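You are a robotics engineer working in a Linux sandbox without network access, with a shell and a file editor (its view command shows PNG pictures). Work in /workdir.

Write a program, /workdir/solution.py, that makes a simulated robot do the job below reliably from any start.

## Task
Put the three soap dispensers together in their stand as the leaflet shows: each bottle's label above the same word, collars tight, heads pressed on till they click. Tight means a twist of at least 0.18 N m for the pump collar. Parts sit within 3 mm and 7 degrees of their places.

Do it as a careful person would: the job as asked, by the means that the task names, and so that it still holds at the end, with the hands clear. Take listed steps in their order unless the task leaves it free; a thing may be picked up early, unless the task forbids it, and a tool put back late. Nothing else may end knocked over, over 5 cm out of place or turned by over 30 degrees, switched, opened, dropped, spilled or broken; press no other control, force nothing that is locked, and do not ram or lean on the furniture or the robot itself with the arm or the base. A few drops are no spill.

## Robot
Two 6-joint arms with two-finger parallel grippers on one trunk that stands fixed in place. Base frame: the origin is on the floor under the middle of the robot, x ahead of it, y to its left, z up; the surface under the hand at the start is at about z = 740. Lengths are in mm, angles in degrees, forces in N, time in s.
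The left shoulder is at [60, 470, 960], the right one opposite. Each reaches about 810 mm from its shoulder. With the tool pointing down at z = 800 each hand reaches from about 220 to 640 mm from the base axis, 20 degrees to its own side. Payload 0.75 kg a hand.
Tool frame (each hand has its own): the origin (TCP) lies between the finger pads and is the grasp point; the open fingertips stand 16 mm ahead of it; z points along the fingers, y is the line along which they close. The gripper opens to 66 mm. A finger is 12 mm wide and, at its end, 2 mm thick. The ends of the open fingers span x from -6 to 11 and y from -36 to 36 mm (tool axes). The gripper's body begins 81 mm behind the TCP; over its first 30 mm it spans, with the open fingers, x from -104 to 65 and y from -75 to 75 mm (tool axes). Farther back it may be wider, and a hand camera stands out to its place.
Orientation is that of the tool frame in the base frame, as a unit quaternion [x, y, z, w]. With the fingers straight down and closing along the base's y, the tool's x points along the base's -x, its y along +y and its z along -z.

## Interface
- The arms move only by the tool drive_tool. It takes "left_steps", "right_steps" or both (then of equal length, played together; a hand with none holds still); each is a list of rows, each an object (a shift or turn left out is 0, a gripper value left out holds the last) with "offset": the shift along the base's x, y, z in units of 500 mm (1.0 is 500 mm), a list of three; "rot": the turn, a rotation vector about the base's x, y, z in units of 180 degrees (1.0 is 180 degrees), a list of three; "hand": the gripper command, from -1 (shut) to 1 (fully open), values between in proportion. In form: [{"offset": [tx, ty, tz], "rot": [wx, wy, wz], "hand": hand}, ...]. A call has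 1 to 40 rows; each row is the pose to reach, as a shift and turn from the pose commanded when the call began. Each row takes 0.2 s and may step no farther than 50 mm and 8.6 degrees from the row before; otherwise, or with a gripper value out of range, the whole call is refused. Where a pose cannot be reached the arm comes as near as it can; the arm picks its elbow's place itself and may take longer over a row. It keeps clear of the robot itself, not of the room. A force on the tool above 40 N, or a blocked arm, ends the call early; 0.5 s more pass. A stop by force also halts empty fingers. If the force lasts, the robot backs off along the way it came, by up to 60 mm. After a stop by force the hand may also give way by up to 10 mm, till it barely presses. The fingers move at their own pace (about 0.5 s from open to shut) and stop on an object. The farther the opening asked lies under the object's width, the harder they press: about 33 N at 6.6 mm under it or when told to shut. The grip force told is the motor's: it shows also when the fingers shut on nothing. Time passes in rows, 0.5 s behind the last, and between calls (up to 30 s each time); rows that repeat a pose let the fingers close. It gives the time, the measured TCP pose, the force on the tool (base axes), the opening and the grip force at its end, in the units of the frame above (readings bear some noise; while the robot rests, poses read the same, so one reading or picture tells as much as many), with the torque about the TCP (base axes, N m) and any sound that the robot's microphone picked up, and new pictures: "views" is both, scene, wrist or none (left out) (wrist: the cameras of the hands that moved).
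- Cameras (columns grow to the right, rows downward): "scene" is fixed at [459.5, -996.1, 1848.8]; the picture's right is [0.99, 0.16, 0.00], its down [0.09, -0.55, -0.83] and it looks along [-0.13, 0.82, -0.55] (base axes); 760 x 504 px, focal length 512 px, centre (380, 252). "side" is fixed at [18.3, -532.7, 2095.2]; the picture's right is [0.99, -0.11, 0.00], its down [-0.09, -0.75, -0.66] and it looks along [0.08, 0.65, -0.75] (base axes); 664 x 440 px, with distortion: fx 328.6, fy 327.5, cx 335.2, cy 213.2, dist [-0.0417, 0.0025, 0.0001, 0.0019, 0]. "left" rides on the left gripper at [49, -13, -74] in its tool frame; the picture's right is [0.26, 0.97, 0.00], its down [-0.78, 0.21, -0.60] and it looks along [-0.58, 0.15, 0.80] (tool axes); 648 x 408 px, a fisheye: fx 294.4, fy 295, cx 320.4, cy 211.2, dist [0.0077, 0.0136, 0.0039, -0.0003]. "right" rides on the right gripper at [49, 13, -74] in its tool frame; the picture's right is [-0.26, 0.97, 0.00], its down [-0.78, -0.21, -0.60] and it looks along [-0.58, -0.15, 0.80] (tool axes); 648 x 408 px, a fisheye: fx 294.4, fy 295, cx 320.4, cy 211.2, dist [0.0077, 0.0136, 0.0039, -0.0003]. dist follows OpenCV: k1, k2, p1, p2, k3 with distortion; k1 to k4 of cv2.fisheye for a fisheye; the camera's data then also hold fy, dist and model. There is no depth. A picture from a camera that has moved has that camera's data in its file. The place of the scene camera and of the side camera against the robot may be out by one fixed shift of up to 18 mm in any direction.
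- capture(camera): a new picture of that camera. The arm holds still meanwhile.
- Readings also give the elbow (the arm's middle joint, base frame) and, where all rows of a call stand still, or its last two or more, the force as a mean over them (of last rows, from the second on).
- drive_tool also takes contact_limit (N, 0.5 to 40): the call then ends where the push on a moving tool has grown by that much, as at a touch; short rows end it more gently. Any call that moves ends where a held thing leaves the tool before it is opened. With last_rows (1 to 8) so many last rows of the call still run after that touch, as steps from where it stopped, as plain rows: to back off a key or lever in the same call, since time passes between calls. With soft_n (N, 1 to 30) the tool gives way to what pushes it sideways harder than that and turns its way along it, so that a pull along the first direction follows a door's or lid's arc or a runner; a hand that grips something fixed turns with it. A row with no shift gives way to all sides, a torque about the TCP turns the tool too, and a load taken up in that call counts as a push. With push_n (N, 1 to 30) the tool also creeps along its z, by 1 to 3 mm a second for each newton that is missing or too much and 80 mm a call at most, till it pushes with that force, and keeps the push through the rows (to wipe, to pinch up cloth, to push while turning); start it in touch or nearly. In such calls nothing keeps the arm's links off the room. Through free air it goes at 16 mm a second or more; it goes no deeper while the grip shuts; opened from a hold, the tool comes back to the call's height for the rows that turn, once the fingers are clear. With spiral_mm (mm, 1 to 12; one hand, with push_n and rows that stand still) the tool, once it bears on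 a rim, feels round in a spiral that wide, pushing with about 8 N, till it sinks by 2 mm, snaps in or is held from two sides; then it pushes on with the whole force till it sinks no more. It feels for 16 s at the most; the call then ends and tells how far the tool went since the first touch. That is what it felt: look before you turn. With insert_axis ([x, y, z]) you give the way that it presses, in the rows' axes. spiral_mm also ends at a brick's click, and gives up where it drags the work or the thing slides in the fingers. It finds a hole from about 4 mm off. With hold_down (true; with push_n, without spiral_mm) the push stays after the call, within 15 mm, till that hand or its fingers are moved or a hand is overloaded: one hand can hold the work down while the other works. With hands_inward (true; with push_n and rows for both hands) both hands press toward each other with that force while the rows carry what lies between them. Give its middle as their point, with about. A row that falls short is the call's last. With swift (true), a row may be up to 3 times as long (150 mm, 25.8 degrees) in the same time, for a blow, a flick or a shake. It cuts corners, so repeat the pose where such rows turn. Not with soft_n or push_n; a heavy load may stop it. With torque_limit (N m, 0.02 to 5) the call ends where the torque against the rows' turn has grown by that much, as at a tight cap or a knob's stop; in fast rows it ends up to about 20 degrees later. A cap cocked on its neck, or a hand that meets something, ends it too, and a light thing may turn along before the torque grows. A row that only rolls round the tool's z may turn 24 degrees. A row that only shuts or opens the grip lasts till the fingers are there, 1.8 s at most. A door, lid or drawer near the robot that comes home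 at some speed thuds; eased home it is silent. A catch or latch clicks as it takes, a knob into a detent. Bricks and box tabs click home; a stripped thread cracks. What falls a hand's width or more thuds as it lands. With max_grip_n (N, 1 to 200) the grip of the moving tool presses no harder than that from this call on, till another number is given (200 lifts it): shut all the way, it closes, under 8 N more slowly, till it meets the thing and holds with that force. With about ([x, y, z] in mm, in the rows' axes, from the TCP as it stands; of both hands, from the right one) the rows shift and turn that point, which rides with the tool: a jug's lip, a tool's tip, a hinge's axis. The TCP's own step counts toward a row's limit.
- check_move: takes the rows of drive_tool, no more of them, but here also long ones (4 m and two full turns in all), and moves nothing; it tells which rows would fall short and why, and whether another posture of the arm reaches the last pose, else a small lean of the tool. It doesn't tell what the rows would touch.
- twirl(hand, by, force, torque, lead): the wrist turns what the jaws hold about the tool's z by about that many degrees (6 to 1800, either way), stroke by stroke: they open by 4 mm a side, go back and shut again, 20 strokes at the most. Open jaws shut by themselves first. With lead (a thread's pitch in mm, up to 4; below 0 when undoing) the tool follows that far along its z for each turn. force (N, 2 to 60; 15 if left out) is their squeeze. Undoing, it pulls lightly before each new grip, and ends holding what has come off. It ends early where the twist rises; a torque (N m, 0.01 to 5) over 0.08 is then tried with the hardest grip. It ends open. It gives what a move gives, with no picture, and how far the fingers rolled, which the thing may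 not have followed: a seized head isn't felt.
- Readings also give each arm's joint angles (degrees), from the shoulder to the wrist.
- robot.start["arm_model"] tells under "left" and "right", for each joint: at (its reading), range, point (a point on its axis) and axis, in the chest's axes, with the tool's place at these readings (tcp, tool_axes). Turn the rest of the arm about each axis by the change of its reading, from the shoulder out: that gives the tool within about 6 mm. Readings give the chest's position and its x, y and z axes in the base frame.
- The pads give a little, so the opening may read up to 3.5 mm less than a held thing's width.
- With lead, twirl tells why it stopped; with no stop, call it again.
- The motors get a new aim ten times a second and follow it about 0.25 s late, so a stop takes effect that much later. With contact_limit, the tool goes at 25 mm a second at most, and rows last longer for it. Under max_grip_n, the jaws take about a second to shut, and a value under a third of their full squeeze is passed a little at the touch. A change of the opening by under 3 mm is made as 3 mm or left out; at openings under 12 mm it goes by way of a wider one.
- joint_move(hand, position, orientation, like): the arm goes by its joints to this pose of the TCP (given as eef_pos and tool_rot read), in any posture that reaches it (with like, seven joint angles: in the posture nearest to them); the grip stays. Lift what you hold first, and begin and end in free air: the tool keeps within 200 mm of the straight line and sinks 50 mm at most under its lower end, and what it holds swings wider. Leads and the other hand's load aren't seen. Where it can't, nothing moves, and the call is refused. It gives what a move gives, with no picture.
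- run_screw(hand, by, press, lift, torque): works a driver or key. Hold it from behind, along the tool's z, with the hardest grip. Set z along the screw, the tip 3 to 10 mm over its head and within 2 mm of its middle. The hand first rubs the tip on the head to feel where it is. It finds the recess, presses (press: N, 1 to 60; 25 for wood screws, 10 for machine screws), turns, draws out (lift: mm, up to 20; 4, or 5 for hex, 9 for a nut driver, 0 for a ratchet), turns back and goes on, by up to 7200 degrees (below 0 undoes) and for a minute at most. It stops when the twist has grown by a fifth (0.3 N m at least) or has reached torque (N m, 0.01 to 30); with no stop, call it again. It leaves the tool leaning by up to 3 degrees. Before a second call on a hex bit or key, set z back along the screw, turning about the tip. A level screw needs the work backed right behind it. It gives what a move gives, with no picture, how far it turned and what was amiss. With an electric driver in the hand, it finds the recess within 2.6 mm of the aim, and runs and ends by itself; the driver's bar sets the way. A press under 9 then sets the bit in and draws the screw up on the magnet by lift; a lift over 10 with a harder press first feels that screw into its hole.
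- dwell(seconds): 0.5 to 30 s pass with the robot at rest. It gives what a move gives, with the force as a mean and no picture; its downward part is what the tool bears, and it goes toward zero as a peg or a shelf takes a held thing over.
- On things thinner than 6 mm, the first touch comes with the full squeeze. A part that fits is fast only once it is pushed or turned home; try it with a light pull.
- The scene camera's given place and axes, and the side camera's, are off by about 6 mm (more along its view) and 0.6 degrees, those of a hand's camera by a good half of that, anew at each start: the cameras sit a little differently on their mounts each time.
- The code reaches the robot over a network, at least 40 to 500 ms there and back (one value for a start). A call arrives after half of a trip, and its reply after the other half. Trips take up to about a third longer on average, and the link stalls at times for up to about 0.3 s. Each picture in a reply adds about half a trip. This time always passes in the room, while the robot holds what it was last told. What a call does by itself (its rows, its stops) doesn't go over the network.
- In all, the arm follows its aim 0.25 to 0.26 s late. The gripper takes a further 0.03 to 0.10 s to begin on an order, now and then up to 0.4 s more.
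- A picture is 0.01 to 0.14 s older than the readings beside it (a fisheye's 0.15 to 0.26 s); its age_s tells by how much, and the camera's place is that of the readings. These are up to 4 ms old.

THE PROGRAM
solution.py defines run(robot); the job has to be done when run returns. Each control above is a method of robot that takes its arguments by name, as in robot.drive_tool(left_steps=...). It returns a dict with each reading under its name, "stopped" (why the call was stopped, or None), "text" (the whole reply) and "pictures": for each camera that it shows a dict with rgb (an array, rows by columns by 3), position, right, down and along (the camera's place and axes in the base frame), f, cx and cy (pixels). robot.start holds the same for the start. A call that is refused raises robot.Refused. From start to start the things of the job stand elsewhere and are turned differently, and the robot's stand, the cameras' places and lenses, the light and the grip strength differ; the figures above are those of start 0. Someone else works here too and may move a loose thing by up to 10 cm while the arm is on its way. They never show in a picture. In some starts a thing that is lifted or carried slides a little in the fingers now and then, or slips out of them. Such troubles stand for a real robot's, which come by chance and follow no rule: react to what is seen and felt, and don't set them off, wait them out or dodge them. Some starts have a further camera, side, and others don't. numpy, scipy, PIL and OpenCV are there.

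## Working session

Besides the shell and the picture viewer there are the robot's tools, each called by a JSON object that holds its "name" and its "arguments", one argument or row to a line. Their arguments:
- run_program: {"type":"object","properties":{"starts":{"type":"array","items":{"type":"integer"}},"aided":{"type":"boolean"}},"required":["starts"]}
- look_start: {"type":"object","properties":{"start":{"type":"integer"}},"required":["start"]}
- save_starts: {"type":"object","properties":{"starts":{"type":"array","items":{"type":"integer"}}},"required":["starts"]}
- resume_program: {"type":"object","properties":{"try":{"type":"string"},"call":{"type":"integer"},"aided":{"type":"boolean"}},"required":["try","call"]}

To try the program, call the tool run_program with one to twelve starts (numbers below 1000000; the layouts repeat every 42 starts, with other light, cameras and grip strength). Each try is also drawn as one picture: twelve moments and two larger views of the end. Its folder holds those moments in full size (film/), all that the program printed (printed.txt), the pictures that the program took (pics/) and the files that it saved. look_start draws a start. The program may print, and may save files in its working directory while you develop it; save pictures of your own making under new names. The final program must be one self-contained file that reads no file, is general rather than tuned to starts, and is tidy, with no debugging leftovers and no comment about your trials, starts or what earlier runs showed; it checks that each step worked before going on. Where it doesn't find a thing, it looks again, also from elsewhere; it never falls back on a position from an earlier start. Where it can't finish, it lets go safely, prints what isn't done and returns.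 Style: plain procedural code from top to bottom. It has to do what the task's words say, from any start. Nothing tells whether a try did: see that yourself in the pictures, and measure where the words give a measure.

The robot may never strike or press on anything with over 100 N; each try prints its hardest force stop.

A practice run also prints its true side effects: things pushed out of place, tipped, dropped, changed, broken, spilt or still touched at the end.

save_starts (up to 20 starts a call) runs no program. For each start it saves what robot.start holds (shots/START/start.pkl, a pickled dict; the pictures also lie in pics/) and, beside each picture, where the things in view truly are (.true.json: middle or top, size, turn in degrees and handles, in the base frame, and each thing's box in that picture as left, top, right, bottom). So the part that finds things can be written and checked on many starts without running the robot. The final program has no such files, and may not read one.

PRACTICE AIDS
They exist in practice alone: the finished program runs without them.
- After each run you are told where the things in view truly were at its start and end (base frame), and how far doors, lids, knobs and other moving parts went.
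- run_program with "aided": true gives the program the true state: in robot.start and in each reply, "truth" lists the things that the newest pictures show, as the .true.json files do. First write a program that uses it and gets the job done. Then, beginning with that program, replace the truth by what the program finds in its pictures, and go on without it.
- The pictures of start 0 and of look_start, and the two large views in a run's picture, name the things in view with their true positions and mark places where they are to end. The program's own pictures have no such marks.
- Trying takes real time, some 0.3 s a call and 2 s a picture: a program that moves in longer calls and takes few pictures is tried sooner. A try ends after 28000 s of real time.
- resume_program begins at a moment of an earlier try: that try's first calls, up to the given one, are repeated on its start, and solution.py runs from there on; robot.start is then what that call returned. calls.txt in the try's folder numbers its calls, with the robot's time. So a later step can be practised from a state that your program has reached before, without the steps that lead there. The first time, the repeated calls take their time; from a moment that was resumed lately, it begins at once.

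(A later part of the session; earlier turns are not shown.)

```bash
cd /workdir; wc -l src/*.py; cat src/g_find.py
```

```text
   108 src/a_kin.py
   209 src/b_motion.py
   173 src/c_camera.py
   183 src/d_shapes.py
   171 src/e_room.py
   228 src/f_plan.py
   323 src/g_find.py
   205 src/h_search.py
   518 src/i_handle.py
   172 src/j_stand.py
    72 src/k_run.py
  2362 total


# ---------------------------------------------------------------- finding things by their colours

# Logarithms of red over green, of blue over green and of brightness, all against the board's wood.
PALETTE = {'wood': (0, 0, -.1), 'table': (-.29, .35, 0), 'grey': (-.11, .2, -.2), 'black': (-.08, .17, -1.2),
           'brown': (.17, -.06, -.85), 'red': (.62, .07, -.9), 'blue': (-.5, .66, -.55), 'green': (-.58, -.3, -.3),
           'orange': (.43, -.6, -.4)}
COLOURS = ('blue', 'green', 'orange')
SMALL = ('seal', 'pump', 'collar', 'spring', 'head')
CELL = 2.5
AREA = np.stack(np.meshgrid(np.arange(170, 760, CELL), np.arange(-680, 860, CELL), [0.], indexing='ij'), -1)[:, :, 0]


def learn_wood(views):
    """The wood's colour in each hand's camera."""
    middle = box_points((340, 460), (-200, 450), (752, 752), step=8)
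    for hand in HANDS:
        seen = [(view, project(view, middle)) for view in views if view['hand'] == hand]
        S['wood'][hand] = np.median(np.vstack([sample(view['rgb'], pixels[None])[0][is_clear(view, pixels)]
                                               for view, pixels in seen]), 0)


def colour_map(view):
    """For each pixel, the nearest colour's place in the palette."""
    if 'colours' not in view:
        soft = cv2.GaussianBlur(view['rgb'].astype(np.float32), (0, 0), .8)
        logs = np.log((soft + 8) / (S['wood'][view['hand']] + 8)) @ [[1, 0, 0], [-1, -1, .2], [0, 1, 0]]
        palette = np.array(list(PALETTE.values())) * [1, 1, .2]
        view['colours'] = (logs @ palette.T - (palette ** 2).sum(1) / 2).argmax(2).astype(np.uint8)
    return view['colours']


def coloured(places, names):
    return np.isin(places, [list(PALETTE).index(name) for name in names])


def paint(image, thing, view, corner=(0, 0)):
    for piece in thing['pieces']:
        pixels = (project(view, on_thing(thing, piece)) - corner) * 4
        cv2.fillConvexPoly(image, cv2.convexHull(pixels.round().astype(np.int32)), 1, shift=2)
    return image


def missing_colours(known):
    return [colour for colour in COLOURS if all(thing.get('colour') != colour for thing in known)]


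def open_map(view, known):
    """The colours where neither the fingers nor known things are in the way, and -1 elsewhere. A missing bottle's always shows."""
    hidden = np.zeros(view['rgb'].shape[:2], np.uint8)
    for thing in known:
        if (on_thing(thing, thing['skin']) - view['eye']).dot(view['axes'][:, 2]).min() > -20:
            paint(hidden, thing, view)
    hidden = cv2.dilate(hidden, np.ones((5, 5))) > coloured(colour_map(view), missing_colours(known))
    return np.where(clear_map(view) > hidden, colour_map(view).astype(np.int8), -1)


def votes(views, points, known=()):
    """For each colour, the share of the pictures that show it at these points; near ones count most."""
    flat = points.reshape(-1, 3).astype(np.float32)
    tally = np.zeros((len(PALETTE) + 1, len(flat)), np.float32)
    for view in views:
        weight = (62500 / np.maximum(((flat - view['eye'].astype(np.float32)) ** 2).sum(1), 62500)) ** 1.5
        near = np.flatnonzero(weight > .08)
        tally[pixel_values(open_map(view, known), project(view, flat[near])), near] += weight[near]
    return dict(zip(PALETTE, (tally[:-1] / (tally[:-1].sum(0) + .15)).reshape(-1, *points.shape[:-1])))


def find_box(merit, half, yaws, level):
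    """Place and axes of the rectangle that has the most merit inside it and the least around it."""
    size, best = max(merit.shape) + 100, (-np.inf,)
    for yaw in yaws:
        to_map = cv2.getRotationMatrix2D((size / 2, size / 2), yaw, 1)
        to_map[:, 2] += (np.array(merit.shape[::-1]) - size) / 2
        turned = cv2.warpAffine(merit.astype(np.float32), to_map, (size, size), flags=cv2.WARP_INVERSE_MAP + 1)
        inner, outer = (cv2.boxFilter(turned, -1, [int(h / CELL + rim) * 2 + 1 for h in half[::-1]], normalize=False)
                        for rim in (0, 4))
        _, most, _, place = cv2.minMaxLoc(2 * inner - outer)
        if most > best[0]:
            best = most, AREA[0, 0] + [*(to_map @ [*place, 1])[::-1] * CELL, level], rot_z(yaw)
    return best[1:]


def best_views(views, point, known=(), count=5):
    """The nearest pictures that show a point."""
    def remoteness(view):
        sight = np.linspace(point, view['eye'], 40)[2:]
        hidden = not is_clear(view, project(view, point)) or from_things(sight, known) < 0
        return norm(view['eye'] - point) + 1000 * hidden
    ranked = sorted((remoteness(view), k) for k, view in enumerate(views))
    return [views[k] for far, k in ranked[:count] if far < 700]


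def find_board(views):
    """The board, and the part of the area that the table takes up."""
    seen = votes(views, AREA + 748 * UP)
    p, R = find_box(seen['wood'] - .5, SHAPES['board']['blocks'][0][1][:2], np.arange(-8, 8.1, .5), 752)
    S['board'] = fit(new_thing('board', p, R), views, [3, 3, 3, 0, 0, .3])
    table = ndimage.binary_opening(seen['table'] > .6, iterations=2) & (inside_board(AREA) > -350)
    corners = cv2.convexHull(np.argwhere(table | (inside_board(AREA) > -20))[:, ::-1].astype(np.int32))
    S['table'] = ndimage.binary_erosion(cv2.fillConvexPoly(np.zeros(table.shape), corners, 1), iterations=2)


def find_leaflets(views, matches):
    """The leaning plane on which most of the features behind the board lie."""
    first, second, rays_a, rays_b = matches
    eyes, axes = np.array([view['eye'] for view in views]), np.array([view['axes'] for view in views])
    a, b = np.einsum('nij,nj->ni', axes[first], rays_a), np.einsum('nij,nj->ni', axes[second], rays_b)
    base, normal = eyes[second] - eyes[first], np.cross(a, b)
    points = eyes[first] + a * ((np.cross(base, b) * normal).sum(1) / (norm(normal) ** 2 + 1e-9))[:, None]
    points = points[(norm(normal) > .15) & (abs((unit(normal) * base).sum(1)) < 2) & (points[:, 2] > 770)]
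    back = on_thing(S['board'], [175, 0, -BOARD_THICKNESS])
    planes = [(back + [offset, 0, 0], rot_z(yaw) @ rot_y(-60) @ UP)
              for offset in range(10, 110, 2) for yaw in np.arange(-6, 6.1, .5)]
    S['leaflets'] = max(planes, key=lambda plane: np.exp(-((points - plane[0]) @ plane[1] / 3) ** 2).sum())
    S['table'] &= from_leaflets(AREA + back[2] * UP) > 3


def over_table(points):
    return pixel_values(S['table'], ((points - AREA[0, 0]) / CELL)[..., 1::-1])


def find_stand(views, known):
    """The stand, with its x axis toward the words, and the colour of each pocket's word."""
    level = S['board']['p'][2]
    seen = votes(views, AREA + (level + 18) * UP, known)
    merit = (seen['grey'] + seen['black'] - .3) * S['table']
    stand = new_thing('stand', *find_box(merit, (40, 135), range(-90, 90, 2), level))
    stand = fit(stand, best_views(views, middle_of(stand), known, 7), [4, 4, 1.5, 0, 0, 1.5], known)
    tags = np.array([box_points((32, 35), (k * PITCH - 15, k * PITCH + 15), (34, 34), step=3) for k in (-1, 0, 1)])
    sides = []
    for turned in (stand, dict(stand, R=stand['R'] @ rot_z(180))):
        seen = votes(views, on_thing(turned, tags), known)
        sides += [dict(turned, colours=order, words=np.mean([seen[name][k].mean() for k, name in enumerate(order)]))
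                  for order in itertools.permutations(COLOURS)]
    stand = max(sides, key=lambda side: side['words'])
    return [stand] if stand['score'] > .35 and stand['words'] > .15 else []


def find_rack(views, known):
    level = S['board']['p'][2]
    merit = (votes(views, AREA + (level + 4) * UP, known)['brown'] - .3) * (inside_board(AREA) > -25)
    rack = new_thing('rack', *find_box(merit, (45, 95), range(-90, 90, 2), level))
    rack = fit(rack, best_views(views, middle_of(rack), known, 7), [5, 4, 1, 0, 0, 2], known)
    return [rack] if rack['score'] > .25 else []


def find_racked_pumps(views, known):
    pumps = []
    for rack in of_kind('rack', known):
        for hole in on_thing(rack, [[0, -55, 86], [0, 0, 86], [0, 55, 86]]):
            if all(norm(pump['p'] - hole) > 20 for pump in of_kind('pump', known)):
                pumps.append(fit(new_thing('pump', hole, np.eye(3)), best_views(views, hole + 15 * UP),
                                 [2.5, 2.5, 1.5, 0, 0, 0], known))
    return [pump for pump in pumps if pump['score'] > .4][:3 - len(of_kind('pump', known))]


def at_rest(thing, spot, R):
    """A copy of a thing, turned so and resting on the ground or the stand with its middle over a spot."""
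    thing = dict(thing, R=R, p=spot - R @ thing['middle'])
    skin = on_thing(thing, thing['skin'])
    return dict(thing, p=thing['p'] + (ground_under(skin, -3) + over_stand(skin) - skin[:, 2]).max() * UP)


def overlap(thing, windows):
    """How well a thing's silhouette matches the patches of its colour, from 0 to 1."""
    both, either = 0, 1
    for view, corner, shown, open_ in windows:
        drawn = (paint(np.zeros(shown.shape, np.uint8), thing, view, corner) > 0) & open_
        both, either = both + (drawn & shown).sum(), either + (drawn | shown).sum()
    return both / either


def windows_round(middle, radius, views, known, names):
    """In each picture, the filled patches of some colours about a place. Grey ones count only before the table."""
    windows = []
    for view in views:
        scale = 294 / norm(view['eye'] - middle)
        low, high = (np.maximum(project(view, middle) + side * scale * radius, 0).astype(int) for side in (-1, 1))
        places = open_map(view, known)[low[1]:high[1], low[0]:high[0]]
        if min(places.shape) > 4:
            open_ = places >= 0
            if 'grey' in names:
                rays = to_rays(view, np.indices(places.shape)[::-1].transpose(1, 2, 0) + low) @ view['axes'].T
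                drop = view['eye'][2] - S['board']['p'][2] + BOARD_THICKNESS
                open_ &= over_table(view['eye'] + rays * drop / np.maximum(-rays[..., 2:], .01))
            shown = (coloured(places, names) & open_).astype(np.uint8)
            for way, size in ((cv2.MORPH_CLOSE, 3 * scale), (cv2.MORPH_OPEN, 2 * scale)):
                shown = cv2.morphologyEx(shown, way, np.ones([int(size / 2) * 2 + 3] * 2))
                shown = ndimage.binary_fill_holes(shown).astype(np.uint8)
            windows.append((view, low, (shown > 0) & open_, open_))
    return windows


def match_silhouette(thing, spot, tilt, windows):
    """Resting poses near a spot, leaning by about so much, whose silhouettes match: one for either way round."""
    spins = {'bottle': range(0, 90, 18), 'head': range(0, 360, 24)}.get(thing['kind'], [0])
    lean, random = bool(tilt % 180), np.random.default_rng(0)
    guesses = [at_rest(thing, spot, rot_z(yaw) @ rot_y(tilt) @ rot_z(spin))
               for yaw in range(0, 360 if lean else 1, 20) for spin in spins[::1 + 2 * lean]]
    poses = []
    for _ in range(1 + lean):
        best = max((dict(guess, match=overlap(guess, windows)) for guess in guesses), key=lambda guess: guess['match'])
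        for size in np.geomspace(.3, .03, 110 if lean else 40):
            turn = rot(random.normal(0, 70 * size, 3) * [lean, lean, 1])
            guess = at_rest(thing, middle_of(best) + random.normal(0, size * thing['radius'] / 2, 3), turn @ best['R'])
            guess['match'] = overlap(guess, windows)
            best = max(best, guess, key=lambda pose: pose['match'])
        poses.append(dict(best, spread=[2.5, 2.5, 1.5 + lean, 5 * lean, 5 * lean, 4]))
        axis, middle = best['R'][:, 2], middle_of(best)
        guesses = [at_rest(thing, middle + shift * axis, rot(180 * about) @ best['R'])
                   for shift in np.linspace(-.3, .3, 5) * thing['radius'] for about in (UP, best['R'][:, 0])]
    return poses


def match_edges(thing, spot, tilt, views):
    """The same by outlines, for things whose colour doesn't mark them off. A leaning head rests on its spout."""
    head, lean = thing['kind'] == 'head', bool(tilt % 180)
    slant, turn = (9 if tilt % 90 else 5 * head * lean), 12 * (head or lean)
    poses = [fit(at_rest(thing, spot, rot_z(yaw) @ rot_y(tilt) @ rot_z(spin)), views[:2],
                 [5, 5, 1 + slant / 3, slant, slant, turn], rounds=3)
             for yaw in range(0, 360 if turn else 1, 30 if head else 45) for spin in ((76, -76) if head and lean else [0])]
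    return [dict(pose, match=pose['score'], spread=[2, 2, 1.5, slant / 2, slant / 2, turn / 2.4])
            for pose in sorted(poses, key=lambda pose: -pose['score'])[:2]]


def likeliest(groups):
    poses = sorted(itertools.chain(*groups), key=lambda pose: -pose['match'])
    return [pose for pose in poses[:5] if pose['match'] > max(.2, poses[0]['match'] - .15)]


def share_of(name, thing, views):
    """How much of a thing's silhouette has a colour."""
    places = [colour_map(view)[paint(np.zeros_like(clear_map(view)), thing, view) & clear_map(view) > 0] for view in views]
    return coloured(np.concatenate([[0], *places]), [name]).mean()


def could_be(part, views, known):
    """Whether a small part has the colour of its kind and a place of its own."""
    black, red = (share_of(name, part, views) > .3 for name in ('black', 'red'))
    apart = all(norm(middle_of(part) - middle_of(other)) > 14 for other in known)
    return apart and black == (part['kind'] == 'head') and (part['kind'] == 'seal' or not red)


def find_pose(kinds, spot, views, known, names, tilts):
    """Of some kinds of thing, leaning by one of the tilts, what best explains the pictures at a spot."""
    big = 'bottle' in kinds
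    middle = spot + (ground_under(spot) + (40 if big else 9)) * UP
    views, best = best_views(views, middle, known), {'merit': 0, 'score': 0}
    windows = windows_round(middle, 85 if big else 60 if 'pump' in kinds else 32, views, known, names)
    dark = share_of('black', at_rest(new_thing('spring', spot, np.eye(3)), spot, np.eye(3)), views)
    for kind in kinds:
        if not big and (dark < .1 if kind == 'head' else dark > .5):
            continue
        thing, guesses = new_thing(kind, spot, np.eye(3)), []
        leans = [tilt for tilt in tilts if kind != 'spring' or tilt <= 90]
        if kind not in ('collar', 'spring') or len(tilts) < 3:
            guesses += likeliest([match_silhouette(thing, spot, tilt, windows) for tilt in leans])
        if kind in ('collar', 'spring', 'head') and len(tilts) > 2:
            guesses += likeliest([match_edges(thing, spot, tilt, views) for tilt in leans])
        if kind in ('collar', 'spring', 'seal'):
            guesses += [dict(at_rest(thing, spot, rot_y(tilt)), spread=[4, 4, 1.5, 0, 0, 0]) for tilt in leans if tilt % 180 == 0]
        for guess in guesses:
            guess = fit(guess, views, guess['spread'], known)
            covered = overlap(guess, windows)
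            guess['merit'] = guess['score'] + .2 * covered - .04 * (guess['spread'][3] > 0) - .1 * (big and tilt_of(guess['R']) > 110)
            if guess['count'] > 40 and covered > .06 and (big or could_be(guess, views, known)):
                best = max(best, guess, key=lambda pose: pose['merit'])
    return best


def peaks(merit, blur, least, count):
    smooth = cv2.GaussianBlur(merit, (0, 0), blur / CELL)
    tops = (smooth == ndimage.maximum_filter(smooth, int(4 * blur / CELL) + 1)) & (smooth > least)
    order = np.argsort(-smooth[tops])[:count]
    return AREA[tops][order], smooth[tops][order]


def read_label(bottle, views):
    """Add what pictures show of the four faces, and turn the bottle's x axis to the likeliest label."""
    patch, frame = box_points((25, 25), (-13, 13), (42, 70), step=5), box_points((25, 25), (-13, 13), (14, 26), step=5)
    evidence = np.array(bottle.get('label', np.zeros(4)))
    for face in range(4):
        turned = dict(bottle, R=bottle['R'] @ rot_z(90 * face))
        for view in views:
            facing = unit(view['eye'] - on_thing(turned, [25, 0, 55])) @ turned['R'][:, 0]
            if facing > .15:
                inner, outer = (pixel_values(open_map(view, ()), project(view, on_thing(turned, points)))
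                                for points in (patch, frame))
                white = coloured(inner, ('grey', 'table', 'wood')).mean() * coloured(outer, [bottle['colour']]).mean()
                evidence[face] += facing * (white ** 2 - coloured(inner, [bottle['colour']]).mean() ** 2)
    face = evidence.argmax()
    bottle.update(R=bottle['R'] @ rot_z(90 * face), label=np.roll(evidence, -face))


def label_known(bottle):
    return bottle['label'][0] - bottle['label'][1:].max() > .15


def bottle_spots(views, known):
    """For each missing bottle, where its colour shows most."""
    level, wanted = S['board']['p'][2], missing_colours(known)
    seen = [votes(views, AREA + (level + height) * UP, known) for height in (12, 35, 60) if wanted]
    in_front = from_leaflets(AREA + (level + 60) * UP) > 0
    return [(spot, colour) for colour in wanted
            for spot in peaks(np.mean([layer[colour] ** 3 for layer in seen], 0) * in_front, 15, .1, 1)[0]]


def small_spots(views, known):
    """Where small parts may lie, the plainest first, with their colours and kinds. Long streaks don't count."""
    inside, level, spots = inside_board(AREA), S['board']['p'][2], []
    high, low = (votes(views, AREA + (level + height) * UP, known) for height in (7, -5))
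    high['grey'] += high['table'] * (inside > 8)
    high['red'] *= 1.5
    in_view = ndimage.binary_dilation(S['table'], iterations=5) & (S['table'] | (from_leaflets(AREA + (level - 12) * UP) < 6))
    for names, kinds in ((('red',), ['seal']), (('black',), ['head', 'collar']), (('grey', 'black'), ['collar', 'spring', 'pump'])):
        merit = np.maximum(sum(high[name] for name in names) * (inside > -12), sum(low[name] for name in names) * (inside < 3))
        streaks = np.maximum(ndimage.median_filter(merit, (1, 41)), ndimage.median_filter(merit, (61, 1)))
        merit = (merit ** 2 - streaks ** 2) * in_view
        spots += [(height, spot, names + ('table',) * int('grey' in names and inside_board(spot) > 35), kinds)
                  for spot, height in zip(*peaks(merit, 5.5, .05, 5 * len(kinds)))]
    return sorted(spots, key=lambda spot: -spot[0])
```

```bash
cd /workdir; cat src/h_search.py
```

```text
# ---------------------------------------------------------------- looking round

# Places, yaws and tilts of the left and the right tool from which their cameras take in the whole table.
SURVEY = [((330, 230, 1000, -10, -5), (330, -160, 1000, 10, -5)), ((320, 430, 1000, 0, -5), (320, 0, 1000, 0, -5)),
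          ((340, 620, 1000, 15, 0), (430, -50, 990, 85, 5)), ((520, 660, 990, -60, 0), (480, -150, 990, 5, 10)),
          ((500, 520, 990, 85, -5), (480, -250, 990, 80, 0)), ((500, 420, 990, 0, 0), (470, -350, 990, 20, 0)),
          ((490, 300, 990, 80, 0), (330, -400, 1000, 0, -5)), ((480, 200, 990, -15, 10), (450, -280, 990, -75, 0)),
          ((430, 130, 990, -85, 0), (380, -330, 960, 30, 25)), ((330, 60, 1000, -10, 0), (400, -330, 960, -20, 20))]
# The nearest point, in tool axes, that the hand camera is aimed at, and the way to farther ones.
NEAR_SIGHT, FARTHER = np.array([-33., 0., 50.]), np.array([-.55, 0, .83])
# Scores of an outline that shows plainly, and of the faintest that is still believed.
PLAIN = {'bottle': .52, 'seal': .55, 'pump': .5, 'collar': .54, 'spring': .42, 'head': .56, 'stand': .5, 'rack': .3}
FAINT = {'bottle': .4, 'seal': .44, 'pump': .36, 'collar': .42, 'spring': .35, 'head': .44, 'stand': .42, 'rack': .2}


def survey():
    """Pictures of the whole table, each time from somewhat different poses."""
    views, turn = [], (0, -20, 20)[S['surveys'] % 3]
    for pair in SURVEY:
        goals = {hand: joints_for(hand, np.array(place[:3]), tool_frame(place[3] + turn, place[4]), np.zeros(3))
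                 for hand, place in zip(HANDS, pair)}
        if all(q is not None for q in goals.values()) and swing(goals, gap=66, views='wrist')['whole']:
            views += S['view'].values()
            for hand in HANDS:
                trim_aim(hand, goals[hand])
    S['surveys'] += 1
    return views


def look_round(point, count, far=0, shunned=()):
    """Pictures of a point from ways that differ from each other and from the shunned ones."""
    options, views, shunned, things = [], [], list(shunned), standing_things()
    lowest = 25 if len(of_kind('bottle')) == 3 else 125
    for hand, more, tilt, yaw in itertools.product(HANDS, (0, 40, 100), (0, -20, 20, 40), range(-180, 180, 30)):
        R, aim = tool_frame(yaw, tilt), NEAR_SIGHT + (far + more) * FARTHER
        q = joints_for(hand, point, R, aim, 4)
        if q is not None:
            options.append((hand, q, more, R @ (S['mount'][hand][0] - aim)))

    def cost(option):
        hand, q, more, sight = option
        likeness = max([unit(sight) @ way for way in shunned] + [.4])
        return more / 100 + abs(q - S['q'][hand]).max() / 300 + 3 * likeness + .3 * is_parked(hand)
    for _ in range(count):
        for hand, q, _, sight in sorted(options, key=cost):
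            above, beside = clearance(hand, q, 66, things)
            line = np.linspace(point + unit(sight) * (35 + far / 2), point + sight, 20)
            if above > lowest and beside > 15 and from_things(line, things) > 0:
                travel(hand, q, gap=66, views='wrist')
                views.append(S['view'][hand])
                shunned.append(unit(sight))
                break
    return views


def forget(thing):
    S['things'][:] = [other for other in S['things'] if other is not thing]


def lose(thing, why):
    """Give up what is known of a thing's place, so that it is looked for next."""
    forget(thing)
    S['lost'].append(middle_of(thing))
    raise Trouble('the %s %s' % (thing['kind'], why))


def square_up(thing):
    """Tell a pose so that the planned grips fit it: upright if nearly so, else with a round thing's y axis level."""
    middle, axis = middle_of(thing), thing['R'][:, 2]
    if thing['kind'] == 'spring':
        axis = axis * np.sign(axis @ (unit(shoulder(nearer_hand(middle)) - middle) + 2 * UP))
    if axis[2] > .99:
        thing['R'] = rot_z(heading(thing['R'][:, 0]))
    elif thing['kind'] not in GRIP_YAWS:
        thing['R'] = rot_z(heading(axis)) @ rot_y(np.degrees(np.arccos(np.clip(axis[2], -1, 1))))
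    thing['p'] = middle - thing['R'] @ thing['middle']
    return thing


def add_bottle(spot, colour, views):
    fixed = of_kind('stand') + of_kind('rack')
    bottle = find_pose(['bottle'], spot, views, fixed, [colour], [0])
    if bottle['score'] < PLAIN['bottle']:
        bottle = find_pose(['bottle'], spot, views, fixed, [colour], [0, 20, 45, 90])
    if bottle['score'] > .2:
        bottle.update(colour=colour, checked=bottle['score'] > PLAIN['bottle'] and not is_tilted(bottle))
        read_label(square_up(bottle), views)
        S['things'].append(bottle)


def is_taken(spot):
    middle = spot * [1, 1, 0] + (ground_under(spot) + 8) * UP
    return from_things(middle[None], S['things']) < 4 or any(norm((middle_of(thing) - spot)[:2]) < 15 for thing in S['things'])


def missing(kinds):
    return [kind for kind in kinds if len(of_kind(kind)) < 3]


def credit(part, scores):
    """How far a part's score lies over one of these; less where the fingers have found nothing before."""
    if 'kind' not in part:
        return -1
    return part['score'] - scores[part['kind']] - .03 * min(3, sum(norm(middle_of(part) - place) < 20 for place in S['empty']))


def add_small_parts(views):
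    """First those that plainly stand on the board, then others after a closer look, and faint ones last."""
    things, doubtful, faint = S['things'], [], []
    for height, spot, names, kinds in small_spots(views, things):
        if missing(kinds) and not is_taken(spot):
            part = find_pose(missing(kinds[:2]), spot, views, things, names, [0, 180])
            if credit(part, PLAIN) > 0 and not is_tilted(part) and inside_board(part['p']) > 0:
                things.append(square_up(part))
            else:
                doubtful.append((height + part['merit'], spot, names, kinds))
    doubtful = sorted([spot for spot in doubtful if missing(spot[3])], key=lambda spot: -spot[0])
    for _, spot, names, kinds in doubtful:
        if missing(kinds) and not is_taken(spot) and len(faint) < 2 + S['surveys']:
            seen = views + look_round(spot + (ground_under(spot) + 8) * UP, 2)
            part = find_pose(missing(kinds), spot, seen, things, names, [0, 180])
            if credit(part, PLAIN) < .05:
                part = find_pose(missing(kinds), spot, seen, things, names, range(0, 181, 30))
            (things if credit(part, PLAIN) > -.02 else faint).append(square_up(part) if 'kind' in part else part)
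    for part in sorted(faint, key=lambda part: -credit(part, FAINT)):
        if credit(part, FAINT) > .02 - .025 * max(0, S['surveys'] - 2) and missing([part['kind']]) and not is_taken(middle_of(part)):
            things.append(part)


def find_on_seats(views):
    """A collar or a spring that seemed to have left its seat may be there after all."""
    for stack, part in S['unseated']:
        if part['kind'] in missing(['collar', 'spring']) and len(stack) == STEPS.index(part['kind']):
            seen = fit(part, views, [2, 2, 1.5, 0, 0, 0], S['things'])
            if credit(seen, PLAIN) > .03:
                S['things'].append(seen)
                stack.append(seen)


def search(views):
    """Add to the known things those that the pictures show."""
    things = S['things']
    find_on_seats(views)
    for spot, colour in bottle_spots(views, things):
        add_bottle(spot, colour, views)
    for kind, finder in (('stand', find_stand), ('rack', find_rack)):
        things += [] if of_kind(kind) else finder(views, things)
    things += find_racked_pumps(views, things)
    for bottle in [bottle for bottle in of_kind('bottle') if not bottle['checked']]:
        closer = look_round(middle_of(bottle), 2, 60)
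        forget(bottle)
        add_bottle(middle_of(bottle) * [1, 1, 0], bottle['colour'], views + closer)
    for bottle in of_kind('bottle'):
        bottle['checked'] = True
    if missing(SMALL):
        add_small_parts(views)


def all_known():
    return not missing(STEPS) and of_kind('stand') and of_kind('rack')


def look_again():
    """Round the place where something went missing, else over the whole table; afresh if nothing is where it was."""
    afresh = S['misses'] > 2
    if S['lost'] and not afresh:
        search(look_round(S['lost'].pop() * [1, 1, 0] + S['board']['p'][2] * UP, 3, 130))
        return
    for hand in HANDS:
        park(hand)
    views = survey()
    if afresh:
        placed = [*itertools.chain(*S['stacks'])] + of_kind('stand') * any(S['stacks'])
        S.update(things=placed, lost=[], misses=0)
        find_board(views)
        find_leaflets(views, matched_rays(views))
    search(views)


def look_for_label(bottle):
    for _ in range(3):
        if not label_known(bottle):
            blank = [bottle['R'] @ rot_z(90 * face)[:, 0] for face in range(4) if bottle['label'][face] < -.1]
            read_label(bottle, look_round(on_thing(bottle, [0, 0, 55]), 1, 70, blank + [UP]))


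def prepare(robot):
    """Calibrate the arms and cameras on a first survey, and find the board and the leaflets."""
    S.update(robot=robot, q={}, aim={}, trims={}, mount={}, view={}, wood={}, held=dict.fromkeys(HANDS), snaps=0, surveys=0,
             troubles=0, misses=0, things=[], stacks=[[], [], []], lost=[], doubt=[], empty=[], failed=[], unseated=[],
             rack_home=None)
    for name, size in (('offset', 6), ('shift', 3), ('lean', 3)):
        S[name] = {hand: np.zeros(size) for hand in HANDS}
    take(robot.start)
    for hand in HANDS:
        guess_aim(hand)
    views = list(S['view'].values()) + survey()
    matches = matched_rays(views)
    calibrate(views, matches)
    learn_wood(views)
    find_board(views)
    find_leaflets(views, matches)
    return views
```

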